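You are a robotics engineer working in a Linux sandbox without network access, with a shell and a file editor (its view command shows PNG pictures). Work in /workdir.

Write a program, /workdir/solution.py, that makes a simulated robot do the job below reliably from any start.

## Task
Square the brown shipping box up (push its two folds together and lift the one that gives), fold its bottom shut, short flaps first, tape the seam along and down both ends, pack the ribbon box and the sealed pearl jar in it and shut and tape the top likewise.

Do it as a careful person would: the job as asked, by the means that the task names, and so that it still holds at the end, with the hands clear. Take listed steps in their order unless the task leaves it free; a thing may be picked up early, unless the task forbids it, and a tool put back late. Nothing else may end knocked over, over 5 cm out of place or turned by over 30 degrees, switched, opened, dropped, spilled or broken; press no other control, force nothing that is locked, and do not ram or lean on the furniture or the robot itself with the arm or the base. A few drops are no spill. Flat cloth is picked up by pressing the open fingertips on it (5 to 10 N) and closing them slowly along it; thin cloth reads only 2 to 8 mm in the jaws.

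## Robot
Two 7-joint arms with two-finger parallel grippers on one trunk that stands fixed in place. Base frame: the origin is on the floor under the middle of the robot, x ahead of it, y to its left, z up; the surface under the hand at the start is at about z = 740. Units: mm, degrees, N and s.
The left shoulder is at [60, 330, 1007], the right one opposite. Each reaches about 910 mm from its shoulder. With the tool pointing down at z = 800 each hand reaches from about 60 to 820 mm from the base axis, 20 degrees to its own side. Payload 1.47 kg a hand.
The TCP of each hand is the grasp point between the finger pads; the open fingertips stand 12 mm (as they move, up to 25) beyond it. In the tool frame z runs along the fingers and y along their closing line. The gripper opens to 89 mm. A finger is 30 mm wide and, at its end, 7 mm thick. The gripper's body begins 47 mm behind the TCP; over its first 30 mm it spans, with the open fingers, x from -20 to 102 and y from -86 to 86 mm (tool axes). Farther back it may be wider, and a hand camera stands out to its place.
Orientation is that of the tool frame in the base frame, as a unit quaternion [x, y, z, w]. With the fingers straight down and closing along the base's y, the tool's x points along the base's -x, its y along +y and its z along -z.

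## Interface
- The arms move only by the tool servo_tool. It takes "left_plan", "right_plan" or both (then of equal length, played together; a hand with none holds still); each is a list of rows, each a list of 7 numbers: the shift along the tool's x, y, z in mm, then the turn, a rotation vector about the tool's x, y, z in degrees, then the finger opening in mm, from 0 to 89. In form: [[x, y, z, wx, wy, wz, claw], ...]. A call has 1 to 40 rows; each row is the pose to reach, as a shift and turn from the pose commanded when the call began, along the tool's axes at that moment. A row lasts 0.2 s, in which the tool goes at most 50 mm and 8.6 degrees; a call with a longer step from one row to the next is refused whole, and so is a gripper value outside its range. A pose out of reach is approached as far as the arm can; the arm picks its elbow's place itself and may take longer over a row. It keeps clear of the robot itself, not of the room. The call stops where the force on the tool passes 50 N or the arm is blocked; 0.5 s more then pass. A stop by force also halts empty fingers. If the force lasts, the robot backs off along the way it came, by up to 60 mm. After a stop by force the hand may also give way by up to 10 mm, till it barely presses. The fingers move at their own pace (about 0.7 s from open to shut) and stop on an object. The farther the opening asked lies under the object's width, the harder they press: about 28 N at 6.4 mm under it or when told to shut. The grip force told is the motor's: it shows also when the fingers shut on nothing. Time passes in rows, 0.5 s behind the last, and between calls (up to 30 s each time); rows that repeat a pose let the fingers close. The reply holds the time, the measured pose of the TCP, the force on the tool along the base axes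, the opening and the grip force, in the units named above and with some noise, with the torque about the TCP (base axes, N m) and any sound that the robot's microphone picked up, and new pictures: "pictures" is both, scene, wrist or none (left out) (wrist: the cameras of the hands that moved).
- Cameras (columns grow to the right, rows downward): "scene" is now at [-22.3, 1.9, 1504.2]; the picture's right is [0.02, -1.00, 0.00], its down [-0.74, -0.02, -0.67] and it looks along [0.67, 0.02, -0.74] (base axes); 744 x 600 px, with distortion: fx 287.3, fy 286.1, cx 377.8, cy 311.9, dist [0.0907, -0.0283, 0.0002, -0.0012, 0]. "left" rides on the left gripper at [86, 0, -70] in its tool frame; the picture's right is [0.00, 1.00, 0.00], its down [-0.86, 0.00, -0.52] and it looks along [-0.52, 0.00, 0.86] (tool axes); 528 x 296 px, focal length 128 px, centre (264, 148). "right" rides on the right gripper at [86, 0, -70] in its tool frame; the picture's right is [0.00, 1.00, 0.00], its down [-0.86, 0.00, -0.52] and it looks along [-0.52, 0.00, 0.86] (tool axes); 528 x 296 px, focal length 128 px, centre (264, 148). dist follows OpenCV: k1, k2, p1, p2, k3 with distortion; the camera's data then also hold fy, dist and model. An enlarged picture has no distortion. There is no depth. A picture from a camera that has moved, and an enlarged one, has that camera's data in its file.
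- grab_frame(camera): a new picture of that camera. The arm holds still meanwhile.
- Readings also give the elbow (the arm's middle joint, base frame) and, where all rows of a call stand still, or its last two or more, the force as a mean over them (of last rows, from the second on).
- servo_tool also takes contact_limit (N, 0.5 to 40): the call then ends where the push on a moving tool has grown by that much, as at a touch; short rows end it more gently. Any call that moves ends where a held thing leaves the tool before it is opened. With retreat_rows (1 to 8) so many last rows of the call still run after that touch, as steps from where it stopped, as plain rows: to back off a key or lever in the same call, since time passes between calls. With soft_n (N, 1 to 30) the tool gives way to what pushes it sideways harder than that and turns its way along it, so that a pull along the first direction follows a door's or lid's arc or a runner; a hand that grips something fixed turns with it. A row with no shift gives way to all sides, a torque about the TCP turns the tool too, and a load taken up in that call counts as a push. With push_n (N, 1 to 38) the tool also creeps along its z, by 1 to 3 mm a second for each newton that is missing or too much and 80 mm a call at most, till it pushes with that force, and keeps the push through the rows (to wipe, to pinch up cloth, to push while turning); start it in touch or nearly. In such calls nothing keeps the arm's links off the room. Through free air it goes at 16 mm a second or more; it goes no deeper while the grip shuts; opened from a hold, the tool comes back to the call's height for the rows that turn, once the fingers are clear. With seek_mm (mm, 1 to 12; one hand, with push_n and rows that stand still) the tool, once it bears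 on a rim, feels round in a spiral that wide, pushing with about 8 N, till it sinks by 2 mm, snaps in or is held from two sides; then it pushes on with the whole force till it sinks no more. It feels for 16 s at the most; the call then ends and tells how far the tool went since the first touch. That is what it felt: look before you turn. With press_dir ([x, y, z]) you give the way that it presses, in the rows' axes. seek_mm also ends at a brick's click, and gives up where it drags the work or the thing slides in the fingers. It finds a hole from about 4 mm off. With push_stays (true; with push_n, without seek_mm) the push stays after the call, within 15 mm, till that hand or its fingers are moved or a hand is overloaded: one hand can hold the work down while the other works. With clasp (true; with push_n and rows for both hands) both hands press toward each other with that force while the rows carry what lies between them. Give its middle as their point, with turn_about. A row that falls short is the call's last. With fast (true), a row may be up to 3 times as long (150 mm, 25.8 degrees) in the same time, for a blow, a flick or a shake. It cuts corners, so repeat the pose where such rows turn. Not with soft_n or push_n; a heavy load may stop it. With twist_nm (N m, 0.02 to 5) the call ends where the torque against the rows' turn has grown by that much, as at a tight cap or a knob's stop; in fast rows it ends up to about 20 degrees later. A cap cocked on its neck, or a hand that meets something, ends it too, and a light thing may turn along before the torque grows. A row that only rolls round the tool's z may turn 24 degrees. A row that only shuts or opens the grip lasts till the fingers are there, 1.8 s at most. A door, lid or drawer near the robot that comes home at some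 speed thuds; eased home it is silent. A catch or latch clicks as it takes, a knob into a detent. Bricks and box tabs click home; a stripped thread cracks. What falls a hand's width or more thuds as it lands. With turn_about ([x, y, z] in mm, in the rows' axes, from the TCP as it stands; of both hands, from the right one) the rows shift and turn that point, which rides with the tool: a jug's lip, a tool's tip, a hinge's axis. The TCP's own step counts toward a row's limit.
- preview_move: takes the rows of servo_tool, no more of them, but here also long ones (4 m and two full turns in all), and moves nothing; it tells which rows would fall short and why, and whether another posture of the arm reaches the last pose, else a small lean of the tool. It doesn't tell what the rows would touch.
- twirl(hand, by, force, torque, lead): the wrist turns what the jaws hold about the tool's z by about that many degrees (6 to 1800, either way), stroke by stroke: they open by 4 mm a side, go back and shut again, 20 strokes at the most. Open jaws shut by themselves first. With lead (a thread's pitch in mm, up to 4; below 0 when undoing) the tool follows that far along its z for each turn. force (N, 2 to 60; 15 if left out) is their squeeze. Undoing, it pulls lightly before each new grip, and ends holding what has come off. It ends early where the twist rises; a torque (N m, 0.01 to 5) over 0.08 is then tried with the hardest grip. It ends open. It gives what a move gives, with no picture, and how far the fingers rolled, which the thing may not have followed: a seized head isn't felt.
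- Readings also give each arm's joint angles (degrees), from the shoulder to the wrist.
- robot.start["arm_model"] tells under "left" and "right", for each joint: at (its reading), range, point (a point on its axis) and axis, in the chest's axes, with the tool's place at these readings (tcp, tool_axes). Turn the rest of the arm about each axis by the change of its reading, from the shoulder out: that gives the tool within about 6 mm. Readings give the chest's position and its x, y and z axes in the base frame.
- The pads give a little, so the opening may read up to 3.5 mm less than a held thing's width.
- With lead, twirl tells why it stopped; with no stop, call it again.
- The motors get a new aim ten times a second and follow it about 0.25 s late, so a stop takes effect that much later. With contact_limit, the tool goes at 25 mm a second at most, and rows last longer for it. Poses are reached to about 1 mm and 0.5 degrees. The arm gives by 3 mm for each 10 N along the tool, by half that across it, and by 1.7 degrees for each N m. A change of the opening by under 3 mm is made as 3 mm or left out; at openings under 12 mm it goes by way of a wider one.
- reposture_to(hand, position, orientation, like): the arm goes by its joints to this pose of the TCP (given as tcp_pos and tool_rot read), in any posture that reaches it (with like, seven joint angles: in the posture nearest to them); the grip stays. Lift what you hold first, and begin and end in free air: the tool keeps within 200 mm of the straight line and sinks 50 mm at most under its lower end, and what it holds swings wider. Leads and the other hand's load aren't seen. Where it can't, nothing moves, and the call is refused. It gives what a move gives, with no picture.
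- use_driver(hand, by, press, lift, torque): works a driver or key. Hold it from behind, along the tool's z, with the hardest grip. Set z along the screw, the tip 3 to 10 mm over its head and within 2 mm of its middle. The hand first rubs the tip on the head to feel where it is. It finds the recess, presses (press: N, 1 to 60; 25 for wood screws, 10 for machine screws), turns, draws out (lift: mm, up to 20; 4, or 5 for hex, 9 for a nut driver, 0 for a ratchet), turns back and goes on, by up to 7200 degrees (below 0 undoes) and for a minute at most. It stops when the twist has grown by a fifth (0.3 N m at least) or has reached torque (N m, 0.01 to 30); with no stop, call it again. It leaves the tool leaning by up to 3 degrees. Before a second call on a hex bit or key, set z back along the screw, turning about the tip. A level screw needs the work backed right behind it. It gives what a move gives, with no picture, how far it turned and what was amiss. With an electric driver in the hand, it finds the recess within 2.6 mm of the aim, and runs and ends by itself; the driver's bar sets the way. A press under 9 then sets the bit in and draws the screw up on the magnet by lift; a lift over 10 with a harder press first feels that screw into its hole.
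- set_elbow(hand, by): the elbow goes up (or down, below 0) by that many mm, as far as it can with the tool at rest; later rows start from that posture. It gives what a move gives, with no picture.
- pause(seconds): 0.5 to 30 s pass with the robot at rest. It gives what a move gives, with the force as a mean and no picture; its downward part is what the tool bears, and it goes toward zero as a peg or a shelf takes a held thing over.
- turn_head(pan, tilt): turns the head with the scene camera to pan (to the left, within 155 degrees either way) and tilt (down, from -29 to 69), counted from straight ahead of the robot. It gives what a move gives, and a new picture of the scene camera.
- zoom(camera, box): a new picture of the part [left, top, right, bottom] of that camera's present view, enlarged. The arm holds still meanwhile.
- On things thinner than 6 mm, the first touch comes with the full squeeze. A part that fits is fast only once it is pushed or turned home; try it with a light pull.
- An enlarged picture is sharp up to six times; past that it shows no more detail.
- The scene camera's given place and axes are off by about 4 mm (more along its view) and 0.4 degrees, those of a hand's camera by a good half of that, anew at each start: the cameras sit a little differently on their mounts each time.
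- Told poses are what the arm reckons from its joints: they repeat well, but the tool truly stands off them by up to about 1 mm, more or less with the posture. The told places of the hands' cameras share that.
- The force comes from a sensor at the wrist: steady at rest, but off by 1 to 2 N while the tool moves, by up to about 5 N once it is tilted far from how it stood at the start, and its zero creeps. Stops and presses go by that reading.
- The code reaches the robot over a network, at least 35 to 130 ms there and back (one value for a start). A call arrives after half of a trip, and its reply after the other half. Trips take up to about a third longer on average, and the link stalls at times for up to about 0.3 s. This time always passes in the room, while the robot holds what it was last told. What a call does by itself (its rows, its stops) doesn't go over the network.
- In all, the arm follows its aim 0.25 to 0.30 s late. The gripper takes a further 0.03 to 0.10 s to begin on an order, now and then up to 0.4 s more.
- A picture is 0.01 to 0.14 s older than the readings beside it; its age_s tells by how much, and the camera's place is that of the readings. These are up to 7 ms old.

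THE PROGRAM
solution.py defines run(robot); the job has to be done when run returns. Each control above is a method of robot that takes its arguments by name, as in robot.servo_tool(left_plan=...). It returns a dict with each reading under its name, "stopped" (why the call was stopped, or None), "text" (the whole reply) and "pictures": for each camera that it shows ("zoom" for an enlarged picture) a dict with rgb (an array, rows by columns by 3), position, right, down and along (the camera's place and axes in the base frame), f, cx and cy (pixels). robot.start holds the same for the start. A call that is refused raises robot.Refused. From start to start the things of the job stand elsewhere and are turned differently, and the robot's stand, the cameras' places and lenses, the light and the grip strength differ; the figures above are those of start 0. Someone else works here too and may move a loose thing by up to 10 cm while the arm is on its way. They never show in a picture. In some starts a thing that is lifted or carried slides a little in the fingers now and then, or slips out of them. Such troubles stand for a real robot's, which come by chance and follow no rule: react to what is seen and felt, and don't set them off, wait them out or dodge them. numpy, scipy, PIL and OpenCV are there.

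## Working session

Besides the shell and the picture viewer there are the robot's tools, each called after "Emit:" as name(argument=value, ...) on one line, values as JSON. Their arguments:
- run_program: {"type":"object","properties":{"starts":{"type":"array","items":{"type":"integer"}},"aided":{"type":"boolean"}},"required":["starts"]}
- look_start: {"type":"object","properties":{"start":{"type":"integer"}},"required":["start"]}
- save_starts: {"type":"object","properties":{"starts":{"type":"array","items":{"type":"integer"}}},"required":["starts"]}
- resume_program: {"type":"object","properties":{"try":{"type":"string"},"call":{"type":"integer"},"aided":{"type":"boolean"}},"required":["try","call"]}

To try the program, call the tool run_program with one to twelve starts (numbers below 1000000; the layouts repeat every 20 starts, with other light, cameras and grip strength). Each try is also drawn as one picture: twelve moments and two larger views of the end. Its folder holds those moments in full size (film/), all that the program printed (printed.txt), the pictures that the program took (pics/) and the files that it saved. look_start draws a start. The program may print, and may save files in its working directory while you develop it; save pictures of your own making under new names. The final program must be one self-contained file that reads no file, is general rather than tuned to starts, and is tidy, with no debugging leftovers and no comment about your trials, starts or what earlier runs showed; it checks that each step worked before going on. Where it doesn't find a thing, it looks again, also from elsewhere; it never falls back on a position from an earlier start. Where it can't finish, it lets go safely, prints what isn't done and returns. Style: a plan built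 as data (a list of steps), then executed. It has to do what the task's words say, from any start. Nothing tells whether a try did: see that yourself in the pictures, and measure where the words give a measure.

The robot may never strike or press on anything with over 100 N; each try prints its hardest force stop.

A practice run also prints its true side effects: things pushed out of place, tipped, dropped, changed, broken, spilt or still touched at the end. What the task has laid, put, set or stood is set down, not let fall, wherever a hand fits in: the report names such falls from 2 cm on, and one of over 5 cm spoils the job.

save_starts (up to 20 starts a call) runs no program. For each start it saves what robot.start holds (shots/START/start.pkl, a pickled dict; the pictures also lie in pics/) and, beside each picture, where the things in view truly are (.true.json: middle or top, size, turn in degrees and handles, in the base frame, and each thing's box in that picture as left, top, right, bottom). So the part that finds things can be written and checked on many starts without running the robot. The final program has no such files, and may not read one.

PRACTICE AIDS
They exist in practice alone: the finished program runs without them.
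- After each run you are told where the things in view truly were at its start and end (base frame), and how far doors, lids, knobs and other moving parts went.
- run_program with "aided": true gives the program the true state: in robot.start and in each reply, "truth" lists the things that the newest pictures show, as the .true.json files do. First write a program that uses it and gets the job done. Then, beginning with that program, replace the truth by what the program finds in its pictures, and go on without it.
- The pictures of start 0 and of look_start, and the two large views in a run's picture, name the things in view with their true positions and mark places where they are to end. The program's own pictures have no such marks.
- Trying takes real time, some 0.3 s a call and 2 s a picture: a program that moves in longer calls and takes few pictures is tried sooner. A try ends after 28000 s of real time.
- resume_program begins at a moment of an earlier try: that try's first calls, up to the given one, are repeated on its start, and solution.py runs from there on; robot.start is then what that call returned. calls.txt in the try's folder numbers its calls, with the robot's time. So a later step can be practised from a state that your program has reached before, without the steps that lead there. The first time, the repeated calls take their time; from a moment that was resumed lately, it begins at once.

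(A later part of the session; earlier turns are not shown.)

Emit:
run_program(starts=[102,110,113,114,115,116,117,118,119,121,127,136], aided=false)

```text
start 102: the program ran to its end; ended at 838 s after 485 calls; force stops 0; side effects: none; picture: runs/057_start102/film.png
truly, at the start (base frame, mm): ribbon box middle [612.0, -236.0, 764.0], turned -152.0 degrees; brown shipping box inside top [354.0, 47.0, 813.0], turned -76.0 degrees; sealed pearl jar middle [419.0, -247.0, 771.0], turned -1.0 degrees; brown shipping box left wall middle [400.0, 89.0, 748.0], turned to 2.0 degrees (shut 90.0, open 0.0); brown shipping box left bottom flap middle [310.0, 67.0, 748.0], turned to 0.0 degrees (shut 90.0, open 0.0); brown shipping box front bottom flap middle [313.0, 37.0, 742.0], turned to 0.0 degrees (shut 90.0, open 0.0); brown shipping box left top flap middle [490.0, 111.0, 748.0], turned to 0.0 degrees (shut 90.0, open 0.0); brown shipping box back bottom flap middle [346.0, -99.0, 751.0], turned to 0.0 degrees (shut 90.0, open 0.0); brown shipping box back wall middle [440.0, -76.0, 751.0], turned to 178.0 degrees (shut 90.0, open 0.0); brown shipping box front top flap middle [501.0, 82.0, 742.0], turned to 0.0 degrees (shut 90.0, open 0.0); yarn peg middle [445.0, -465.0, 789.0], turned 90.0 degrees; brown shipping box back top flap middle [533.0, -54.0, 751.0], turned to 0.0 degrees (shut 90.0, open 0.0); yarn peg middle [495.0, -465.0, 789.0], turned 90.0 degrees; yarn peg middle [545.0, -465.0, 789.0], turned 90.0 degrees; yarn peg middle [595.0, -465.0, 789.0], turned 90.0 degrees; swift spindle middle [465.0, -517.0, 790.0], turned 90.0 degrees
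truly, at the end (base frame, mm): brown shipping box middle [443.0, 128.0, 802.0], turned -2.0 degrees; yarn peg middle [445.0, -465.0, 789.0], turned 90.0 degrees; yarn peg middle [495.0, -465.0, 789.0], turned 90.0 degrees; yarn peg middle [545.0, -465.0, 789.0], turned 90.0 degrees; swift spindle middle [465.0, -517.0, 790.0], turned 90.0 degrees; red tape gun middle [542.0, 350.0, 769.0], turned -28.0 degrees; brown shipping box front top flap middle [441.0, 92.0, 863.0], turned to 90.4 degrees (shut 90.0, open 0.0); yarn peg middle [595.0, -465.0, 789.0], turned 90.0 degrees; bearing ring middle [525.0, -517.0, 768.0], turned 90.0 degrees; peg block middle [520.0, -492.0, 752.0], turned -90.0 degrees; brown shipping box left top flap middle [377.0, 60.0, 858.0], turned to 91.8 degrees (shut 90.0, open 0.0); brown shipping box back top flap middle [445.0, 20.0, 863.0], turned to 90.3 degrees (shut 90.0, open 0.0)
truly, parts that move: brown shipping box left wall turns from 90 (shut) to 0 (open) degrees: 2 at the start, 2 to 135 on the way, 87.2 at the end; brown shipping box left bottom flap turns from 90 (shut) to 0 (open) degrees: 0 at the start, 0 to 168.2 on the way, 89.7 at the end; brown shipping box front bottom flap turns from 90 (shut) to 0 (open) degrees: 0 at the start, 0 to 90.4 on the way, 90 at the end; brown shipping box left top flap turns from 90 (shut) to 0 (open) degrees: 0 at the start, 0 to 168.2 on the way, 91.8 at the end; brown shipping box back bottom flap turns from 90 (shut) to 0 (open) degrees: 0 at the start, 0 to 90.4 on the way, 90 at the end; brown shipping box back wall turns from 90 (shut) to 0 (open) degrees: 178 at the start, 45 to 178 on the way, 92.8 at the end; brown shipping box front top flap turns from 90 (shut) to 0 (open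) degrees: 0 at the start, -106.1 to 90.4 on the way, 90.4 at the end; brown shipping box back top flap turns from 90 (shut) to 0 (open) degrees: 0 at the start, -110.9 to 90.4 on the way, 90.3 at the end
The box is packed and taped.

start 110: the program ran to its end; ended at 857 s after 472 calls; force stops 0; side effects: none; picture: runs/057_start110/film.png
truly, at the start (base frame, mm): ribbon box middle [571.0, -130.0, 764.0], turned 31.0 degrees; brown shipping box inside top [418.0, 186.0, 813.0], turned -100.0 degrees; sealed pearl jar middle [446.0, -151.0, 771.0], turned 6.0 degrees; brown shipping box back top flap middle [541.0, 22.0, 751.0], turned to 0.0 degrees (shut 90.0, open 0.0); brown shipping box left bottom flap middle [386.0, 223.0, 748.0], turned to 0.0 degrees (shut 90.0, open 0.0); brown shipping box left wall middle [477.0, 206.0, 748.0], turned to 2.0 degrees (shut 90.0, open 0.0); brown shipping box back wall middle [447.0, 39.0, 751.0], turned to 178.0 degrees (shut 90.0, open 0.0); brown shipping box front bottom flap middle [377.0, 194.0, 742.0], turned to 0.0 degrees (shut 90.0, open 0.0); red tape gun middle [496.0, 494.0, 769.0], turned -4.0 degrees; brown shipping box left top flap middle [568.0, 190.0, 748.0], turned to 0.0 degrees (shut 90.0, open 0.0); leaflet middle [773.0, 71.0, 873.0], turned -93.0 degrees; brown shipping box back bottom flap middle [352.0, 56.0, 751.0], turned to 0.0 degrees (shut 90.0, open 0.0); yarn peg middle [545.0, -365.0, 789.0], turned 90.0 degrees; brown shipping box front top flap middle [566.0, 160.0, 742.0], turned to 0.0 degrees (shut 90.0, open 0.0); yarn peg middle [495.0, -365.0, 789.0], turned 90.0 degrees; yarn peg middle [595.0, -365.0, 789.0], turned 90.0 degrees
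truly, at the end (base frame, mm): brown shipping box middle [444.0, 176.0, 802.0], turned -2.0 degrees; yarn peg middle [445.0, -365.0, 789.0], turned 90.0 degrees; yarn peg middle [495.0, -365.0, 789.0], turned 90.0 degrees; swift spindle middle [465.0, -417.0, 790.0], turned 90.0 degrees; yarn peg middle [545.0, -365.0, 789.0], turned 90.0 degrees; brown shipping box front top flap middle [443.0, 141.0, 863.0], turned to 90.3 degrees (shut 90.0, open 0.0); red tape gun middle [501.0, 484.0, 769.0], turned -4.0 degrees; brown shipping box left top flap middle [379.0, 108.0, 858.0], turned to 91.4 degrees (shut 90.0, open 0.0); bearing ring middle [525.0, -417.0, 768.0], turned 90.0 degrees; yarn peg middle [595.0, -365.0, 789.0], turned 90.0 degrees; peg block middle [520.0, -393.0, 752.0], turned -90.0 degrees; brown shipping box right top flap middle [511.0, 101.0, 859.0], turned to 90.3 degrees (shut 90.0, open 0.0); bearing ring middle [585.0, -417.0, 768.0], turned 90.0 degrees; brown shipping box back top flap middle [447.0, 68.0, 863.0], turned to 90.3 degrees (shut 90.0, open 0.0); upper foot middle [500.0, -515.0, 753.0], turned -2.0 degrees; brown shipping box left wall middle [343.0, 108.0, 802.0], turned to 87.2 degrees (shut 90.0, open 0.0)
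truly, parts that move: brown shipping box back top flap turns from 90 (shut) to 0 (open) degrees: 0 at the start, -107.4 to 90.4 on the way, 90.3 at the end; brown shipping box left bottom flap turns from 90 (shut) to 0 (open) degrees: 0 at the start, 0 to 168.5 on the way, 89.7 at the end; brown shipping box left wall turns from 90 (shut) to 0 (open) degrees: 2 at the start, 2 to 135 on the way, 87.2 at the end; brown shipping box back wall turns from 90 (shut) to 0 (open) degrees: 178 at the start, 45 to 178 on the way, 92.8 at the end; brown shipping box front bottom flap turns from 90 (shut) to 0 (open) degrees: 0 at the start, 0 to 90.6 on the way, 90 at the end; brown shipping box left top flap turns from 90 (shut) to 0 (open) degrees: 0 at the start, 0 to 167.2 on the way, 91.4 at the end; brown shipping box back bottom flap turns from 90 (shut) to 0 (open) degrees: 0 at the start, 0 to 90.7 on the way, 90 at the end; brown shipping box front top flap turns from 90 (shut) to 0 (open) degrees: 0 at the start, -108.9 to 90.4 on the way, 90.3 at the end
The box is packed and taped.

start 113: the program ran to its end; ended at 830 s after 445 calls; force stops 0; side effects: none; picture: runs/057_start113/film.png
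truly, at the start (base frame, mm): ribbon box middle [563.0, -239.0, 764.0], turned 23.0 degrees; brown shipping box inside top [457.0, 176.0, 813.0], turned -78.0 degrees; sealed pearl jar middle [472.0, -137.0, 771.0], turned -84.0 degrees; brown shipping box left wall middle [504.0, 217.0, 748.0], turned to 2.0 degrees (shut 90.0, open 0.0); brown shipping box left bottom flap middle [413.0, 197.0, 748.0], turned to 0.0 degrees (shut 90.0, open 0.0); brown shipping box front bottom flap middle [416.0, 167.0, 742.0], turned to 0.0 degrees (shut 90.0, open 0.0); brown shipping box back bottom flap middle [446.0, 30.0, 751.0], turned to 0.0 degrees (shut 90.0, open 0.0); brown shipping box left top flap middle [594.0, 237.0, 748.0], turned to 0.0 degrees (shut 90.0, open 0.0); brown shipping box front top flap middle [604.0, 208.0, 742.0], turned to 0.0 degrees (shut 90.0, open 0.0); brown shipping box back wall middle [540.0, 51.0, 751.0], turned to 178.0 degrees (shut 90.0, open 0.0); red tape gun middle [578.0, 472.0, 769.0], turned -8.0 degrees; yarn peg middle [445.0, -415.0, 789.0], turned 90.0 degrees; brown shipping box back top flap middle [634.0, 71.0, 751.0], turned to 0.0 degrees (shut 90.0, open 0.0); yarn peg middle [495.0, -415.0, 789.0], turned 90.0 degrees; yarn peg middle [545.0, -415.0, 789.0], turned 90.0 degrees; leaflet middle [770.0, 134.0, 873.0], turned -84.0 degrees
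truly, at the end (base frame, mm): brown shipping box middle [445.0, 173.0, 802.0], turned -3.0 degrees; yarn peg middle [445.0, -415.0, 789.0], turned 90.0 degrees; yarn peg middle [495.0, -415.0, 789.0], turned 90.0 degrees; brown shipping box front top flap middle [443.0, 137.0, 863.0], turned to 90.3 degrees (shut 90.0, open 0.0); swift spindle middle [465.0, -467.0, 790.0], turned 90.0 degrees; yarn peg middle [545.0, -415.0, 789.0], turned 90.0 degrees; brown shipping box left top flap middle [379.0, 105.0, 859.0], turned to 90.7 degrees (shut 90.0, open 0.0); yarn peg middle [595.0, -415.0, 789.0], turned 90.0 degrees; bearing ring middle [525.0, -467.0, 768.0], turned 90.0 degrees; peg block middle [520.0, -443.0, 752.0], turned -90.0 degrees; brown shipping box right top flap middle [511.0, 96.0, 859.0], turned to 90.2 degrees (shut 90.0, open 0.0); red tape gun middle [578.0, 466.0, 769.0], turned -9.0 degrees; brown shipping box back top flap middle [446.0, 65.0, 863.0], turned to 90.3 degrees (shut 90.0, open 0.0); bearing ring middle [585.0, -467.0, 768.0], turned 90.0 degrees; brown shipping box left wall middle [343.0, 105.0, 802.0], turned to 87.2 degrees (shut 90.0, open 0.0)
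truly, parts that move: brown shipping box left wall turns from 90 (shut) to 0 (open) degrees: 2 at the start, 2 to 135 on the way, 87.2 at the end; brown shipping box left bottom flap turns from 90 (shut) to 0 (open) degrees: 0 at the start, 0 to 168.9 on the way, 89.7 at the end; brown shipping box front bottom flap turns from 90 (shut) to 0 (open) degrees: 0 at the start, 0 to 90.6 on the way, 90 at the end; brown shipping box back bottom flap turns from 90 (shut) to 0 (open) degrees: 0 at the start, 0 to 90.6 on the way, 90 at the end; brown shipping box left top flap turns from 90 (shut) to 0 (open) degrees: 0 at the start, 0 to 165.8 on the way, 90.7 at the end; brown shipping box front top flap turns from 90 (shut) to 0 (open) degrees: 0 at the start, -109.2 to 90.4 on the way, 90.3 at the end; brown shipping box back wall turns from 90 (shut) to 0 (open) degrees: 178 at the start, 45 to 178 on the way, 92.8 at the end; brown shipping box back top flap turns from 90 (shut) to 0 (open) degrees: 0 at the start, -108.4 to 90.4 on the way, 90.3 at the end
The box is packed and taped.

start 114: the program ran to its end; ended at 904 s after 519 calls; force stops 0; side effects: none; picture: runs/057_start114/film.png
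truly, at the start (base frame, mm): ribbon box middle [575.0, -194.0, 764.0], turned 160.0 degrees; brown shipping box inside top [308.0, 120.0, 813.0], turned -75.0 degrees; sealed pearl jar middle [296.0, -224.0, 771.0], turned 61.0 degrees; brown shipping box left top flap middle [443.0, 186.0, 748.0], turned to 0.0 degrees (shut 90.0, open 0.0); brown shipping box front top flap middle [454.0, 158.0, 742.0], turned to 0.0 degrees (shut 90.0, open 0.0); brown shipping box left wall middle [354.0, 163.0, 748.0], turned to 2.0 degrees (shut 90.0, open 0.0); brown shipping box back top flap middle [490.0, 23.0, 751.0], turned to 0.0 degrees (shut 90.0, open 0.0); brown shipping box back wall middle [397.0, -2.0, 751.0], turned to 178.0 degrees (shut 90.0, open 0.0); brown shipping box left bottom flap middle [264.0, 139.0, 748.0], turned to 0.0 degrees (shut 90.0, open 0.0); brown shipping box front bottom flap middle [268.0, 109.0, 742.0], turned to 0.0 degrees (shut 90.0, open 0.0); brown shipping box back bottom flap middle [304.0, -26.0, 751.0], turned to 0.0 degrees (shut 90.0, open 0.0); red tape gun middle [464.0, 413.0, 769.0], turned -27.0 degrees; leaflet middle [748.0, 71.0, 873.0], turned -92.0 degrees; yarn peg middle [445.0, -465.0, 789.0], turned 90.0 degrees; yarn peg middle [395.0, -465.0, 789.0], turned 90.0 degrees; yarn peg middle [495.0, -465.0, 789.0], turned 90.0 degrees
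truly, at the end (base frame, mm): brown shipping box middle [424.0, 130.0, 802.0], turned 1.0 degrees; red tape gun middle [348.0, 316.0, 789.0], turned -9.0 degrees; yarn peg middle [395.0, -465.0, 789.0], turned 90.0 degrees; yarn peg middle [345.0, -465.0, 789.0], turned 90.0 degrees; yarn peg middle [445.0, -465.0, 789.0], turned 90.0 degrees; yarn peg middle [495.0, -465.0, 789.0], turned 90.0 degrees; swift spindle middle [365.0, -517.0, 790.0], turned 90.0 degrees; brown shipping box front top flap middle [424.0, 94.0, 863.0], turned to 90.3 degrees (shut 90.0, open 0.0); bearing ring middle [425.0, -517.0, 768.0], turned 90.0 degrees; peg block middle [420.0, -493.0, 752.0], turned -90.0 degrees; bearing ring middle [485.0, -517.0, 768.0], turned 90.0 degrees; brown shipping box left top flap middle [362.0, 59.0, 859.0], turned to 90.5 degrees (shut 90.0, open 0.0); brown shipping box back top flap middle [432.0, 22.0, 863.0], turned to 90.4 degrees (shut 90.0, open 0.0)
truly, parts that move: brown shipping box left top flap turns from 90 (shut) to 0 (open) degrees: 0 at the start, 0 to 165.4 on the way, 90.5 at the end; brown shipping box front top flap turns from 90 (shut) to 0 (open) degrees: 0 at the start, -106.5 to 90.4 on the way, 90.3 at the end; brown shipping box left wall turns from 90 (shut) to 0 (open) degrees: 2 at the start, 2 to 135 on the way, 87.2 at the end; brown shipping box back top flap turns from 90 (shut) to 0 (open) degrees: 0 at the start, -109.1 to 90.4 on the way, 90.4 at the end; brown shipping box back wall turns from 90 (shut) to 0 (open) degrees: 178 at the start, 45 to 178 on the way, 92.8 at the end; brown shipping box left bottom flap turns from 90 (shut) to 0 (open) degrees: 0 at the start, 0 to 169.6 on the way, 89.7 at the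 end; brown shipping box front bottom flap turns from 90 (shut) to 0 (open) degrees: 0 at the start, 0 to 90.3 on the way, 90 at the end; brown shipping box back bottom flap turns from 90 (shut) to 0 (open) degrees: 0 at the start, 0 to 90.4 on the way, 90 at the end
tape the top: stopped in row 5 (left hand): the held thing left the tool; the commanded pose is now the measured one
have the gun in its place: the tape gun is not to be seen
have the gun in its place: the tape gun is not to be seen
have the gun in its place: the tape gun is not to be seen
have the gun in its place: the tape gun is not to be seen
have the gun in its place: the tape gun is not to be seen
have the gun in its place: the tape gun is not to be seen
Not done: have the gun in its place

start 115: the program ran to its end; ended at 472 s after 274 calls; force stops 6, the hardest at 74 N; side effects: none; picture: runs/057_start115/film.png
truly, at the start (base frame, mm): ribbon box middle [486.0, -239.0, 764.0], turned 160.0 degrees; brown shipping box inside top [333.0, 106.0, 813.0], turned -63.0 degrees; sealed pearl jar middle [391.0, -340.0, 771.0], turned -67.0 degrees; brown shipping box left top flap middle [451.0, 199.0, 748.0], turned to 0.0 degrees (shut 90.0, open 0.0); brown shipping box left wall middle [368.0, 157.0, 748.0], turned to 2.0 degrees (shut 90.0, open 0.0); brown shipping box front top flap middle [468.0, 174.0, 742.0], turned to 0.0 degrees (shut 90.0, open 0.0); red tape gun middle [401.0, 340.0, 769.0], turned -3.0 degrees; brown shipping box left bottom flap middle [286.0, 116.0, 748.0], turned to 0.0 degrees (shut 90.0, open 0.0); brown shipping box back top flap middle [531.0, 49.0, 751.0], turned to 0.0 degrees (shut 90.0, open 0.0); brown shipping box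 front bottom flap middle [296.0, 87.0, 742.0], turned to 0.0 degrees (shut 90.0, open 0.0); brown shipping box back wall middle [444.0, 5.0, 751.0], turned to 178.0 degrees (shut 90.0, open 0.0); brown shipping box back bottom flap middle [358.0, -38.0, 751.0], turned to 0.0 degrees (shut 90.0, open 0.0); leaflet middle [707.0, -49.0, 873.0], turned -92.0 degrees; yarn peg middle [445.0, -515.0, 789.0], turned 90.0 degrees; yarn peg middle [395.0, -515.0, 789.0], turned 90.0 degrees; yarn peg middle [495.0, -515.0, 789.0], turned 90.0 degrees
truly, at the end (base frame, mm): brown shipping box middle [424.0, 136.0, 871.0], turned 178.0 degrees; ribbon box middle [486.0, -239.0, 764.0], turned 160.0 degrees; brown shipping box inside top [421.0, 64.0, 926.0], turned 178.0 degrees; sealed pearl jar middle [391.0, -340.0, 771.0], turned -67.0 degrees; brown shipping box front bottom flap middle [422.0, 100.0, 932.0], turned to 90.4 degrees (shut 90.0, open 0.0); yarn peg middle [395.0, -515.0, 789.0], turned 90.0 degrees; yarn peg middle [345.0, -515.0, 789.0], turned 90.0 degrees; yarn peg middle [445.0, -515.0, 789.0], turned 90.0 degrees; brown shipping box right bottom flap middle [352.0, 65.0, 928.0], turned to 90.8 degrees (shut 90.0, open 0.0); yarn peg middle [495.0, -515.0, 789.0], turned 90.0 degrees; red tape gun middle [364.0, 590.0, 767.0], turned -5.0 degrees; brown shipping box left bottom flap middle [484.0, 64.0, 927.0], turned to 92.1 degrees (shut 90.0, open 0.0); brown shipping box back bottom flap middle [414.0, 28.0, 932.0], turned to 90.4 degrees (shut 90.0, open 0.0); brown shipping box back wall middle [413.0, -7.0, 871.0], turned to 92.7 degrees (shut 90.0, open 0.0); swift spindle middle [365.0, -567.0, 790.0], turned 90.0 degrees; brown shipping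 box right wall middle [316.0, 67.0, 871.0], turned to 87.3 degrees (shut 90.0, open 0.0)
truly, parts that move: brown shipping box left top flap turns from 90 (shut) to 0 (open) degrees: 0 at the start, 0 to 0 on the way, 0 at the end; brown shipping box left wall turns from 90 (shut) to 0 (open) degrees: 2 at the start, 2 to 135 on the way, 87.3 at the end; brown shipping box front top flap turns from 90 (shut) to 0 (open) degrees: 0 at the start, -0.1 to 3.8 on the way, 1 at the end; brown shipping box left bottom flap turns from 90 (shut) to 0 (open) degrees: 0 at the start, 0 to 168.5 on the way, 92.1 at the end; brown shipping box back top flap turns from 90 (shut) to 0 (open) degrees: 0 at the start, -2.6 to 1.1 on the way, 0.3 at the end; brown shipping box front bottom flap turns from 90 (shut) to 0 (open) degrees: 0 at the start, 0 to 90.4 on the way, 90.4 at the end; brown shipping box back wall turns from 90 (shut) to 0 (open) degrees: 178 at the start, 45 to 178 on the way, 92.7 at the end; brown shipping box back bottom flap turns from 90 (shut) to 0 (open) degrees: 0 at the start, 0 to 90.4 on the way, 90.4 at the end
tape the bottom: stopped in row 5 (left hand): the held thing left the tool; the commanded pose is now the measured one
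have the gun in its place: stopped in row 5 (left hand): the force on the tool passed its limit at 60 N (the readings are from after the stop); the commanded pose is now the measured one
have the gun in its place: stopped in row 4 (left hand): the force on the tool passed its limit at 50 N (the readings are from after the stop); the commanded pose is now the measured one
have the gun in its place: stopped in row 5 (left hand): the force on the tool passed its limit at 74 N (the readings are from after the stop); the commanded pose is now the measured one
have the gun in its place: stopped in row 4 (left hand): the force on the tool passed its limit at 60 N (the readings are from after the stop); the commanded pose is now the measured one
have the gun in its place: stopped in row 4 (left hand): the force on the tool passed its limit at 50 N (the readings are from after the stop); the commanded pose is now the measured one
have the gun in its place: stopped in row 4 (left hand): the force on the tool passed its limit at 50 N (the readings are from after the stop); the commanded pose is now the measured one
Not done: have the gun in its place; lay the box on its end; stand it upright; open its top wide; pack the ribbon box; pack the pearl jar; fold the top's short flaps; fold the top's long flaps; tape the top; have the gun in its place

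start 116: the program ran to its end; ended at 893 s after 504 calls; force stops 1, the hardest at 50 N; side effects: none; picture: runs/057_start116/film.png
truly, at the start (base frame, mm): ribbon box middle [496.0, -120.0, 764.0], turned 36.0 degrees; brown shipping box inside top [309.0, 185.0, 813.0], turned -62.0 degrees; sealed pearl jar middle [639.0, -178.0, 771.0], turned -32.0 degrees; brown shipping box left top flap middle [425.0, 280.0, 748.0], turned to 0.0 degrees (shut 90.0, open 0.0); brown shipping box front top flap middle [442.0, 255.0, 742.0], turned to 0.0 degrees (shut 90.0, open 0.0); brown shipping box left wall middle [343.0, 237.0, 748.0], turned to 2.0 degrees (shut 90.0, open 0.0); swift spindle middle [415.0, -467.0, 790.0], turned 90.0 degrees; yarn peg middle [395.0, -415.0, 789.0], turned 90.0 degrees; brown shipping box back top flap middle [508.0, 131.0, 751.0], turned to 0.0 degrees (shut 90.0, open 0.0); yarn peg middle [445.0, -415.0, 789.0], turned 90.0 degrees; brown shipping box back wall middle [422.0, 86.0, 751.0], turned to 178.0 degrees (shut 90.0, open 0.0); yarn peg middle [495.0, -415.0, 789.0], turned 90.0 degrees; bearing ring middle [475.0, -467.0, 768.0], turned 90.0 degrees; upper foot middle [450.0, -565.0, 753.0], turned -2.0 degrees; brown shipping box left bottom flap middle [261.0, 194.0, 748.0], turned to 0.0 degrees (shut 90.0, open 0.0); brown shipping box front bottom flap middle [272.0, 165.0, 742.0], turned to 0.0 degrees (shut 90.0, open 0.0)
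truly, at the end (base frame, mm): brown shipping box middle [378.0, 197.0, 802.0], turned -14.0 degrees; yarn peg middle [395.0, -415.0, 789.0], turned 90.0 degrees; yarn peg middle [445.0, -415.0, 789.0], turned 90.0 degrees; brown shipping box front top flap middle [370.0, 162.0, 863.0], turned to 90.3 degrees (shut 90.0, open 0.0); yarn peg middle [495.0, -415.0, 789.0], turned 90.0 degrees; swift spindle middle [415.0, -467.0, 790.0], turned 90.0 degrees; brown shipping box left top flap middle [301.0, 143.0, 857.0], turned to 93.0 degrees (shut 90.0, open 0.0); yarn peg middle [545.0, -415.0, 789.0], turned 90.0 degrees; bearing ring middle [475.0, -467.0, 768.0], turned 90.0 degrees; brown shipping box right top flap middle [429.0, 109.0, 859.0], turned to 90.7 degrees (shut 90.0, open 0.0); peg block middle [470.0, -443.0, 752.0], turned -90.0 degrees; brown shipping box back top flap middle [359.0, 90.0, 863.0], turned to 90.4 degrees (shut 90.0, open 0.0); bearing ring middle [535.0, -467.0, 768.0], turned 90.0 degrees; red tape gun middle [568.0, 464.0, 769.0], turned -11.0 degrees; brown shipping box left wall middle [266.0, 150.0, 802.0], turned to 87.2 degrees (shut 90.0, open 0.0); upper foot middle [450.0, -565.0, 753.0], turned -2.0 degrees
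truly, parts that move: brown shipping box left top flap turns from 90 (shut) to 0 (open) degrees: 0 at the start, 0 to 170.6 on the way, 93 at the end; brown shipping box front top flap turns from 90 (shut) to 0 (open) degrees: 0 at the start, -109.5 to 90.4 on the way, 90.3 at the end; brown shipping box left wall turns from 90 (shut) to 0 (open) degrees: 2 at the start, 2 to 135 on the way, 87.2 at the end; brown shipping box back top flap turns from 90 (shut) to 0 (open) degrees: 0 at the start, -107.4 to 90.4 on the way, 90.4 at the end; brown shipping box back wall turns from 90 (shut) to 0 (open) degrees: 178 at the start, 45 to 178 on the way, 92.8 at the end; brown shipping box left bottom flap turns from 90 (shut) to 0 (open) degrees: 0 at the start, 0 to 168.7 on the way, 89.7 at the end; brown shipping box front bottom flap turns from 90 (shut) to 0 (open) degrees: 0 at the start, -0.7 to 90.6 on the way, 90 at the end; brown shipping box right bottom flap turns from 90 (shut) to 0 (open) degrees: -0 at the start, -0 to 163.1 on the way, 89.7 at the end
pack the ribbon box: the ribbon box is not in the box
fold the top's short flaps: stopped in row 23 (right hand): the force on the tool passed its limit at 50 N (the readings are from after the stop); the commanded pose is now the measured one
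The box is packed and taped.

start 117: the program ran to its end; ended at 806 s after 448 calls; force stops 0; side effects: none; picture: runs/057_start117/film.png
truly, at the start (base frame, mm): ribbon box middle [548.0, -294.0, 764.0], turned -20.0 degrees; brown shipping box inside top [377.0, 53.0, 813.0], turned -109.0 degrees; sealed pearl jar middle [273.0, -249.0, 771.0], turned -127.0 degrees; brown shipping box left wall middle [439.0, 63.0, 748.0], turned to 2.0 degrees (shut 90.0, open 0.0); brown shipping box left top flap middle [526.0, 32.0, 748.0], turned to 0.0 degrees (shut 90.0, open 0.0); brown shipping box back top flap middle [473.0, -129.0, 751.0], turned to 0.0 degrees (shut 90.0, open 0.0); brown shipping box left bottom flap middle [352.0, 94.0, 748.0], turned to 0.0 degrees (shut 90.0, open 0.0); brown shipping box front top flap middle [520.0, 3.0, 742.0], turned to 0.0 degrees (shut 90.0, open 0.0); yarn peg middle [445.0, -515.0, 789.0], turned 90.0 degrees; yarn peg middle [495.0, -515.0, 789.0], turned 90.0 degrees; brown shipping box front bottom flap middle [338.0, 67.0, 742.0], turned to 0.0 degrees (shut 90.0, open 0.0); yarn peg middle [395.0, -515.0, 789.0], turned 90.0 degrees; brown shipping box back wall middle [382.0, -97.0, 751.0], turned to 178.0 degrees (shut 90.0, open 0.0); red tape gun middle [431.0, 335.0, 769.0], turned -13.0 degrees; yarn peg middle [345.0, -515.0, 789.0], turned 90.0 degrees; peg block middle [420.0, -542.0, 752.0], turned -90.0 degrees
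truly, at the end (base frame, mm): brown shipping box middle [444.0, 133.0, 802.0], turned -2.0 degrees; red tape gun middle [433.0, 333.0, 769.0], turned -16.0 degrees; yarn peg middle [395.0, -515.0, 789.0], turned 90.0 degrees; yarn peg middle [345.0, -515.0, 789.0], turned 90.0 degrees; yarn peg middle [445.0, -515.0, 789.0], turned 90.0 degrees; yarn peg middle [495.0, -515.0, 789.0], turned 90.0 degrees; brown shipping box front top flap middle [442.0, 98.0, 863.0], turned to 90.3 degrees (shut 90.0, open 0.0); swift spindle middle [365.0, -567.0, 790.0], turned 90.0 degrees; brown shipping box left top flap middle [378.0, 66.0, 859.0], turned to 90.1 degrees (shut 90.0, open 0.0); bearing ring middle [425.0, -567.0, 768.0], turned 90.0 degrees; peg block middle [420.0, -542.0, 752.0], turned -90.0 degrees; bearing ring middle [485.0, -567.0, 768.0], turned 90.0 degrees; brown shipping box back top flap middle [446.0, 25.0, 863.0], turned to 90.3 degrees (shut 90.0, open 0.0)
truly, parts that move: brown shipping box left wall turns from 90 (shut) to 0 (open) degrees: 2 at the start, 2 to 135 on the way, 87.2 at the end; brown shipping box left top flap turns from 90 (shut) to 0 (open) degrees: 0 at the start, 0 to 164.8 on the way, 90.1 at the end; brown shipping box back top flap turns from 90 (shut) to 0 (open) degrees: 0 at the start, -108.3 to 90.4 on the way, 90.3 at the end; brown shipping box left bottom flap turns from 90 (shut) to 0 (open) degrees: 0 at the start, 0 to 167.9 on the way, 89.7 at the end; brown shipping box front top flap turns from 90 (shut) to 0 (open) degrees: 0 at the start, -108.4 to 90.3 on the way, 90.3 at the end; brown shipping box front bottom flap turns from 90 (shut) to 0 (open) degrees: 0 at the start, 0 to 90.4 on the way, 90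 at the end; brown shipping box back wall turns from 90 (shut) to 0 (open) degrees: 178 at the start, 45 to 178 on the way, 92.8 at the end; brown shipping box back bottom flap turns from 90 (shut) to 0 (open) degrees: 0 at the start, 0 to 90.5 on the way, 90 at the end
The box is packed and taped.

start 118: the program ran to its end; ended at 999 s after 578 calls; force stops 0; side effects: none; picture: runs/057_start118/film.png
truly, at the start (base frame, mm): ribbon box middle [379.0, -177.0, 764.0], turned -88.0 degrees; brown shipping box inside top [415.0, 213.0, 813.0], turned -119.0 degrees; sealed pearl jar middle [261.0, -91.0, 771.0], turned -105.0 degrees; brown shipping box left bottom flap middle [397.0, 258.0, 748.0], turned to 0.0 degrees (shut 90.0, open 0.0); brown shipping box left wall middle [477.0, 213.0, 748.0], turned to 2.0 degrees (shut 90.0, open 0.0); brown shipping box front bottom flap middle [379.0, 234.0, 742.0], turned to 0.0 degrees (shut 90.0, open 0.0); brown shipping box left top flap middle [558.0, 168.0, 748.0], turned to 0.0 degrees (shut 90.0, open 0.0); brown shipping box front top flap middle [547.0, 140.0, 742.0], turned to 0.0 degrees (shut 90.0, open 0.0); red tape gun middle [474.0, 503.0, 769.0], turned 0.0 degrees; brown shipping box back bottom flap middle [311.0, 111.0, 751.0], turned to 0.0 degrees (shut 90.0, open 0.0); brown shipping box back wall middle [395.0, 65.0, 751.0], turned to 178.0 degrees (shut 90.0, open 0.0); brown shipping box back top flap middle [479.0, 18.0, 751.0], turned to 0.0 degrees (shut 90.0, open 0.0); leaflet middle [745.0, 146.0, 873.0], turned -95.0 degrees; yarn peg middle [395.0, -365.0, 789.0], turned 90.0 degrees; yarn peg middle [345.0, -365.0, 789.0], turned 90.0 degrees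; yarn peg middle [445.0, -365.0, 789.0], turned 90.0 degrees
truly, at the end (base frame, mm): brown shipping box middle [414.0, 207.0, 802.0], turned -4.0 degrees; yarn peg middle [395.0, -365.0, 789.0], turned 90.0 degrees; yarn peg middle [345.0, -365.0, 789.0], turned 90.0 degrees; yarn peg middle [445.0, -365.0, 789.0], turned 90.0 degrees; brown shipping box front top flap middle [411.0, 171.0, 863.0], turned to 90.3 degrees (shut 90.0, open 0.0); yarn peg middle [495.0, -365.0, 789.0], turned 90.0 degrees; swift spindle middle [365.0, -417.0, 790.0], turned 90.0 degrees; bearing ring middle [425.0, -417.0, 768.0], turned 90.0 degrees; brown shipping box left top flap middle [346.0, 141.0, 858.0], turned to 91.4 degrees (shut 90.0, open 0.0); peg block middle [420.0, -392.0, 752.0], turned -90.0 degrees; bearing ring middle [485.0, -417.0, 768.0], turned 90.0 degrees; red tape gun middle [473.0, 499.0, 769.0], turned 2.0 degrees; brown shipping box right top flap middle [478.0, 129.0, 859.0], turned to 90.4 degrees (shut 90.0, open 0.0); brown shipping box back top flap middle [413.0, 99.0, 863.0], turned to 90.3 degrees (shut 90.0, open 0.0); upper foot middle [400.0, -515.0, 753.0], turned -2.0 degrees; brown shipping box left wall middle [311.0, 142.0, 802.0], turned to 87.2 degrees (shut 90.0, open 0.0)
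truly, parts that move: brown shipping box left bottom flap turns from 90 (shut) to 0 (open) degrees: 0 at the start, 0 to 168.9 on the way, 89.7 at the end; brown shipping box left wall turns from 90 (shut) to 0 (open) degrees: 2 at the start, 2 to 135 on the way, 87.2 at the end; brown shipping box front bottom flap turns from 90 (shut) to 0 (open) degrees: 0 at the start, 0 to 90.6 on the way, 90 at the end; brown shipping box left top flap turns from 90 (shut) to 0 (open) degrees: 0 at the start, 0 to 167.9 on the way, 91.4 at the end; brown shipping box front top flap turns from 90 (shut) to 0 (open) degrees: 0 at the start, -106 to 90.4 on the way, 90.3 at the end; brown shipping box back bottom flap turns from 90 (shut) to 0 (open) degrees: 0 at the start, 0 to 90.6 on the way, 90 at the end; brown shipping box back wall turns from 90 (shut) to 0 (open) degrees: 178 at the start, 45 to 178 on the way, 92.8 at the end; brown shipping box back top flap turns from 90 (shut) to 0 (open) degrees: 0 at the start, -110.8 to 90.4 on the way, 90.3 at the end
tape the bottom: stopped in row 5 (left hand): the held thing left the tool; the commanded pose is now the measured one
pack the pearl jar: the pearl jar is not to be seen
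pack the pearl jar: the pearl jar is not to be seen
pack the pearl jar: the pearl jar is not to be seen
tape the top: stopped in row 11 (left hand): the held thing left the tool; the commanded pose is now the measured one
The box is packed and taped.

start 119: the program ran to its end; ended at 821 s after 453 calls; force stops 0; side effects: none; picture: runs/057_start119/film.png
truly, at the start (base frame, mm): ribbon box middle [569.0, -134.0, 764.0], turned 55.0 degrees; brown shipping box inside top [454.0, 225.0, 813.0], turned -106.0 degrees; sealed pearl jar middle [389.0, -103.0, 771.0], turned -136.0 degrees; upper foot middle [500.0, -565.0, 753.0], turned -2.0 degrees; swift spindle middle [465.0, -467.0, 790.0], turned 90.0 degrees; bearing ring middle [525.0, -467.0, 768.0], turned 90.0 degrees; yarn peg middle [495.0, -415.0, 789.0], turned 90.0 degrees; bearing ring middle [585.0, -467.0, 768.0], turned 90.0 degrees; yarn peg middle [545.0, -415.0, 789.0], turned 90.0 degrees; yarn peg middle [445.0, -415.0, 789.0], turned 90.0 degrees; yarn peg middle [595.0, -415.0, 789.0], turned 90.0 degrees; peg block middle [520.0, -442.0, 752.0], turned -90.0 degrees; lower foot middle [500.0, -755.0, 753.0], turned -90.0 degrees; brown shipping box left bottom flap middle [426.0, 264.0, 748.0], turned to 0.0 degrees (shut 90.0, open 0.0); brown shipping box front bottom flap middle [414.0, 237.0, 742.0], turned to 0.0 degrees (shut 90.0, open 0.0); brown shipping box left wall middle [515.0, 240.0, 748.0], turned to 2.0 degrees (shut 90.0, open 0.0)
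truly, at the end (base frame, mm): brown shipping box middle [442.0, 212.0, 802.0], turned -2.0 degrees; yarn peg middle [445.0, -415.0, 789.0], turned 90.0 degrees; brown shipping box front top flap middle [441.0, 176.0, 863.0], turned to 90.3 degrees (shut 90.0, open 0.0); yarn peg middle [495.0, -415.0, 789.0], turned 90.0 degrees; brown shipping box left top flap middle [377.0, 144.0, 859.0], turned to 90.3 degrees (shut 90.0, open 0.0); swift spindle middle [465.0, -467.0, 790.0], turned 90.0 degrees; yarn peg middle [545.0, -415.0, 789.0], turned 90.0 degrees; brown shipping box right top flap middle [509.0, 137.0, 858.0], turned to 91.2 degrees (shut 90.0, open 0.0); brown shipping box back top flap middle [445.0, 104.0, 863.0], turned to 90.4 degrees (shut 90.0, open 0.0); red tape gun middle [539.0, 434.0, 769.0], turned -3.0 degrees; yarn peg middle [595.0, -415.0, 789.0], turned 90.0 degrees; bearing ring middle [525.0, -467.0, 768.0], turned 90.0 degrees; brown shipping box left wall middle [341.0, 143.0, 802.0], turned to 87.2 degrees (shut 90.0, open 0.0); peg block middle [520.0, -442.0, 752.0], turned -90.0 degrees; bearing ring middle [585.0, -467.0, 768.0], turned 90.0 degrees
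truly, parts that move: brown shipping box left bottom flap turns from 90 (shut) to 0 (open) degrees: 0 at the start, 0 to 168.3 on the way, 89.7 at the end; brown shipping box front bottom flap turns from 90 (shut) to 0 (open) degrees: 0 at the start, 0 to 90.4 on the way, 90 at the end; brown shipping box left wall turns from 90 (shut) to 0 (open) degrees: 2 at the start, 2 to 135 on the way, 87.2 at the end; brown shipping box back bottom flap turns from 90 (shut) to 0 (open) degrees: 0 at the start, 0 to 90.4 on the way, 90 at the end; brown shipping box left top flap turns from 90 (shut) to 0 (open) degrees: 0 at the start, 0 to 164.4 on the way, 90.3 at the end; brown shipping box back wall turns from 90 (shut) to 0 (open) degrees: 178 at the start, 45 to 178 on the way, 92.8 at the end; brown shipping box right bottom flap turns from 90 (shut) to 0 (open) degrees: -0 at the start, -0 to 164.5 on the way, 89.7 at the end; brown shipping box right wall turns from 90 (shut) to 0 (open) degrees: 2 at the start, 2 to 135 on the way, 87.2 at the end
The box is packed and taped.

start 121: the program ran to its end; ended at 858 s after 466 calls; force stops 0; side effects: none; picture: runs/057_start121/film.png
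truly, at the start (base frame, mm): ribbon box middle [604.0, -175.0, 764.0], turned -46.0 degrees; brown shipping box inside top [362.0, 77.0, 813.0], turned -95.0 degrees; sealed pearl jar middle [429.0, -229.0, 771.0], turned 58.0 degrees; yarn peg middle [545.0, -415.0, 789.0], turned 90.0 degrees; yarn peg middle [495.0, -415.0, 789.0], turned 90.0 degrees; yarn peg middle [445.0, -415.0, 789.0], turned 90.0 degrees; bearing ring middle [535.0, -467.0, 768.0], turned 90.0 degrees; yarn peg middle [395.0, -415.0, 789.0], turned 90.0 degrees; bearing ring middle [475.0, -467.0, 768.0], turned 90.0 degrees; peg block middle [470.0, -442.0, 752.0], turned -90.0 degrees; swift spindle middle [415.0, -467.0, 790.0], turned 90.0 degrees; brown shipping box right top flap middle [492.0, -106.0, 744.0], turned to -0.0 degrees (shut 90.0, open 0.0); brown shipping box back top flap middle [499.0, -77.0, 751.0], turned to 0.0 degrees (shut 90.0, open 0.0); brown shipping box left wall middle [419.0, 102.0, 748.0], turned to 2.0 degrees (shut 90.0, open 0.0); brown shipping box left bottom flap middle [327.0, 110.0, 748.0], turned to 0.0 degrees (shut 90.0, open 0.0); brown shipping box left top flap middle [511.0, 93.0, 748.0], turned to 0.0 degrees (shut 90.0, open 0.0)
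truly, at the end (base frame, mm): brown shipping box middle [380.0, 154.0, 802.0], turned -14.0 degrees; yarn peg middle [395.0, -415.0, 789.0], turned 90.0 degrees; yarn peg middle [445.0, -415.0, 789.0], turned 90.0 degrees; yarn peg middle [495.0, -415.0, 789.0], turned 90.0 degrees; swift spindle middle [415.0, -467.0, 790.0], turned 90.0 degrees; yarn peg middle [545.0, -415.0, 789.0], turned 90.0 degrees; brown shipping box front top flap middle [371.0, 120.0, 863.0], turned to 90.4 degrees (shut 90.0, open 0.0); bearing ring middle [475.0, -467.0, 768.0], turned 90.0 degrees; red tape gun middle [519.0, 476.0, 769.0], turned -15.0 degrees; peg block middle [470.0, -442.0, 752.0], turned -90.0 degrees; brown shipping box left top flap middle [302.0, 101.0, 858.0], turned to 92.4 degrees (shut 90.0, open 0.0); bearing ring middle [535.0, -467.0, 768.0], turned 90.0 degrees; brown shipping box right top flap middle [430.0, 67.0, 859.0], turned to 90.6 degrees (shut 90.0, open 0.0); brown shipping box back top flap middle [361.0, 48.0, 863.0], turned to 90.4 degrees (shut 90.0, open 0.0); upper foot middle [450.0, -565.0, 753.0], turned -2.0 degrees
truly, parts that move: brown shipping box right top flap turns from 90 (shut) to 0 (open) degrees: -0 at the start, -0 to 164.6 on the way, 90.6 at the end; brown shipping box back top flap turns from 90 (shut) to 0 (open) degrees: 0 at the start, -110 to 90.4 on the way, 90.4 at the end; brown shipping box left wall turns from 90 (shut) to 0 (open) degrees: 2 at the start, 2 to 135 on the way, 87.2 at the end; brown shipping box left bottom flap turns from 90 (shut) to 0 (open) degrees: 0 at the start, 0 to 169 on the way, 89.7 at the end; brown shipping box left top flap turns from 90 (shut) to 0 (open) degrees: 0 at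 the start, 0 to 168.9 on the way, 92.4 at the end; brown shipping box front bottom flap turns from 90 (shut) to 0 (open) degrees: 0 at the start, 0 to 90.6 on the way, 90 at the end; brown shipping box front top flap turns from 90 (shut) to 0 (open) degrees: 0 at the start, -107.2 to 90.4 on the way, 90.4 at the end; brown shipping box right wall turns from 90 (shut) to 0 (open) degrees: 2 at the start, 2 to 135 on the way, 87.2 at the end
The box is packed and taped.

start 127: the program ran to its end; ended at 947 s after 528 calls; force stops 0; side effects: none; picture: runs/057_start127/film.png
truly, at the start (base frame, mm): brown shipping box middle [378.0, 149.0, 742.0], turned -12.0 degrees; ribbon box middle [707.0, -98.0, 764.0], turned 5.0 degrees; brown shipping box inside top [366.0, 95.0, 813.0], turned -12.0 degrees; sealed pearl jar middle [415.0, -107.0, 771.0], turned 12.0 degrees; upper foot middle [450.0, -565.0, 753.0], turned -2.0 degrees; lower foot middle [450.0, -755.0, 753.0], turned -90.0 degrees; swift spindle middle [415.0, -467.0, 790.0], turned 90.0 degrees; bearing ring middle [475.0, -467.0, 768.0], turned 90.0 degrees; bearing ring middle [535.0, -467.0, 768.0], turned 90.0 degrees; brown shipping box left top flap middle [368.0, 245.0, 748.0], turned to 0.0 degrees (shut 90.0, open 0.0); brown shipping box front top flap middle [398.0, 243.0, 742.0], turned to 0.0 degrees (shut 90.0, open 0.0); yarn peg middle [495.0, -415.0, 789.0], turned 90.0 degrees; yarn peg middle [445.0, -415.0, 789.0], turned 90.0 degrees; brown shipping box left wall middle [348.0, 155.0, 748.0], turned to 2.0 degrees (shut 90.0, open 0.0); yarn peg middle [545.0, -415.0, 789.0], turned 90.0 degrees; yarn peg middle [395.0, -415.0, 789.0], turned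 90.0 degrees
truly, at the end (base frame, mm): brown shipping box middle [442.0, 197.0, 802.0], turned -1.0 degrees; yarn peg middle [395.0, -415.0, 789.0], turned 90.0 degrees; yarn peg middle [445.0, -415.0, 789.0], turned 90.0 degrees; brown shipping box front top flap middle [441.0, 161.0, 863.0], turned to 90.3 degrees (shut 90.0, open 0.0); yarn peg middle [495.0, -415.0, 789.0], turned 90.0 degrees; swift spindle middle [415.0, -467.0, 790.0], turned 90.0 degrees; brown shipping box left top flap middle [378.0, 127.0, 859.0], turned to 90.4 degrees (shut 90.0, open 0.0); yarn peg middle [545.0, -415.0, 789.0], turned 90.0 degrees; red tape gun middle [482.0, 456.0, 769.0], turned -16.0 degrees; bearing ring middle [475.0, -467.0, 768.0], turned 90.0 degrees; peg block middle [470.0, -442.0, 752.0], turned -90.0 degrees; brown shipping box right top flap middle [510.0, 123.0, 858.0], turned to 91.6 degrees (shut 90.0, open 0.0); brown shipping box back top flap middle [447.0, 89.0, 863.0], turned to 90.4 degrees (shut 90.0, open 0.0); bearing ring middle [535.0, -467.0, 768.0], turned 90.0 degrees; brown shipping box left wall middle [342.0, 126.0, 802.0], turned to 87.2 degrees (shut 90.0, open 0.0); upper foot middle [450.0, -565.0, 753.0], turned -2.0 degrees
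truly, parts that move: brown shipping box left top flap turns from 90 (shut) to 0 (open) degrees: 0 at the start, 0 to 163.9 on the way, 90.4 at the end; brown shipping box front top flap turns from 90 (shut) to 0 (open) degrees: 0 at the start, -110.4 to 90.4 on the way, 90.3 at the end; brown shipping box left wall turns from 90 (shut) to 0 (open) degrees: 2 at the start, 2 to 135 on the way, 87.2 at the end; brown shipping box back top flap turns from 90 (shut) to 0 (open) degrees: 0 at the start, -107.2 to 90.4 on the way, 90.4 at the end; brown shipping box back wall turns from 90 (shut) to 0 (open) degrees: 178 at the start, 45 to 178 on the way, 92.8 at the end; brown shipping box back bottom flap turns from 90 (shut) to 0 (open) degrees: 0 at the start, 0 to 90.4 on the way, 90 at the end; brown shipping box left bottom flap turns from 90 (shut) to 0 (open) degrees: 0 at the start, 0 to 169.3 on the way, 89.7 at the end; brown shipping box front bottom flap turns from 90 (shut) to 0 (open) degrees: 0 at the start, 0 to 90.3 on the way, 90 at the end
tape the top: stopped in row 6 (left hand): the held thing left the tool; the commanded pose is now the measured one
The box is packed and taped.

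start 136: the program ran to its end; ended at 932 s after 512 calls; force stops 1, the hardest at 57 N; side effects: none; picture: runs/057_start136/film.png
truly, at the start (base frame, mm): brown shipping box middle [357.0, 210.0, 742.0], turned -62.0 degrees; ribbon box middle [496.0, -120.0, 764.0], turned 36.0 degrees; brown shipping box inside top [309.0, 185.0, 813.0], turned -62.0 degrees; sealed pearl jar middle [639.0, -178.0, 771.0], turned -32.0 degrees; brown shipping box left top flap middle [425.0, 280.0, 748.0], turned to 0.0 degrees (shut 90.0, open 0.0); swift spindle middle [415.0, -467.0, 790.0], turned 90.0 degrees; brown shipping box front top flap middle [442.0, 255.0, 742.0], turned to 0.0 degrees (shut 90.0, open 0.0); yarn peg middle [395.0, -415.0, 789.0], turned 90.0 degrees; yarn peg middle [445.0, -415.0, 789.0], turned 90.0 degrees; red tape gun middle [568.0, 469.0, 769.0], turned -9.0 degrees; bearing ring middle [475.0, -467.0, 768.0], turned 90.0 degrees; yarn peg middle [495.0, -415.0, 789.0], turned 90.0 degrees; upper foot middle [450.0, -565.0, 753.0], turned -2.0 degrees; brown shipping box left wall middle [343.0, 237.0, 748.0], turned to 2.0 degrees (shut 90.0, open 0.0); yarn peg middle [545.0, -415.0, 789.0], turned 90.0 degrees; bearing ring middle [535.0, -467.0, 768.0], turned 90.0 degrees
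truly, at the end (base frame, mm): brown shipping box middle [375.0, 199.0, 802.0], turned -12.0 degrees; yarn peg middle [395.0, -415.0, 789.0], turned 90.0 degrees; yarn peg middle [445.0, -415.0, 789.0], turned 90.0 degrees; brown shipping box front top flap middle [367.0, 164.0, 863.0], turned to 90.3 degrees (shut 90.0, open 0.0); yarn peg middle [495.0, -415.0, 789.0], turned 90.0 degrees; swift spindle middle [415.0, -467.0, 790.0], turned 90.0 degrees; brown shipping box left top flap middle [298.0, 144.0, 858.0], turned to 92.5 degrees (shut 90.0, open 0.0); yarn peg middle [545.0, -415.0, 789.0], turned 90.0 degrees; bearing ring middle [475.0, -467.0, 768.0], turned 90.0 degrees; brown shipping box right top flap middle [427.0, 112.0, 859.0], turned to 90.6 degrees (shut 90.0, open 0.0); peg block middle [470.0, -443.0, 752.0], turned -90.0 degrees; brown shipping box back top flap middle [358.0, 92.0, 863.0], turned to 90.3 degrees (shut 90.0, open 0.0); bearing ring middle [535.0, -467.0, 768.0], turned 90.0 degrees; red tape gun middle [568.0, 463.0, 769.0], turned -10.0 degrees; brown shipping box left wall middle [263.0, 150.0, 802.0], turned to 87.2 degrees (shut 90.0, open 0.0); brown shipping box right wall middle [462.0, 106.0, 802.0], turned to 87.2 degrees (shut 90.0, open 0.0)
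truly, parts that move: brown shipping box left top flap turns from 90 (shut) to 0 (open) degrees: 0 at the start, 0 to 169 on the way, 92.5 at the end; brown shipping box front top flap turns from 90 (shut) to 0 (open) degrees: 0 at the start, -111.8 to 90.4 on the way, 90.3 at the end; brown shipping box left wall turns from 90 (shut) to 0 (open) degrees: 2 at the start, 2 to 135 on the way, 87.2 at the end; brown shipping box left bottom flap turns from 90 (shut) to 0 (open) degrees: 0 at the start, 0 to 168.7 on the way, 89.7 at the end; brown shipping box back top flap turns from 90 (shut) to 0 (open) degrees: 0 at the start, -107.1 to 90.4 on the way, 90.3 at the end; brown shipping box front bottom flap turns from 90 (shut) to 0 (open) degrees: 0 at the start, 0 to 90.6 on the way, 90 at the end; brown shipping box back wall turns from 90 (shut) to 0 (open) degrees: 178 at the start, 45 to 178 on the way, 92.8 at the end; brown shipping box right bottom flap turns from 90 (shut) to 0 (open) degrees: -0 at the start, -0 to 166.2 on the way, 89.7 at the end
fold the top's short flaps: stopped in row 23 (left hand): the force on the tool passed its limit at 57 N (the readings are from after the stop); the commanded pose is now the measured one
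The box is packed and taped.
```

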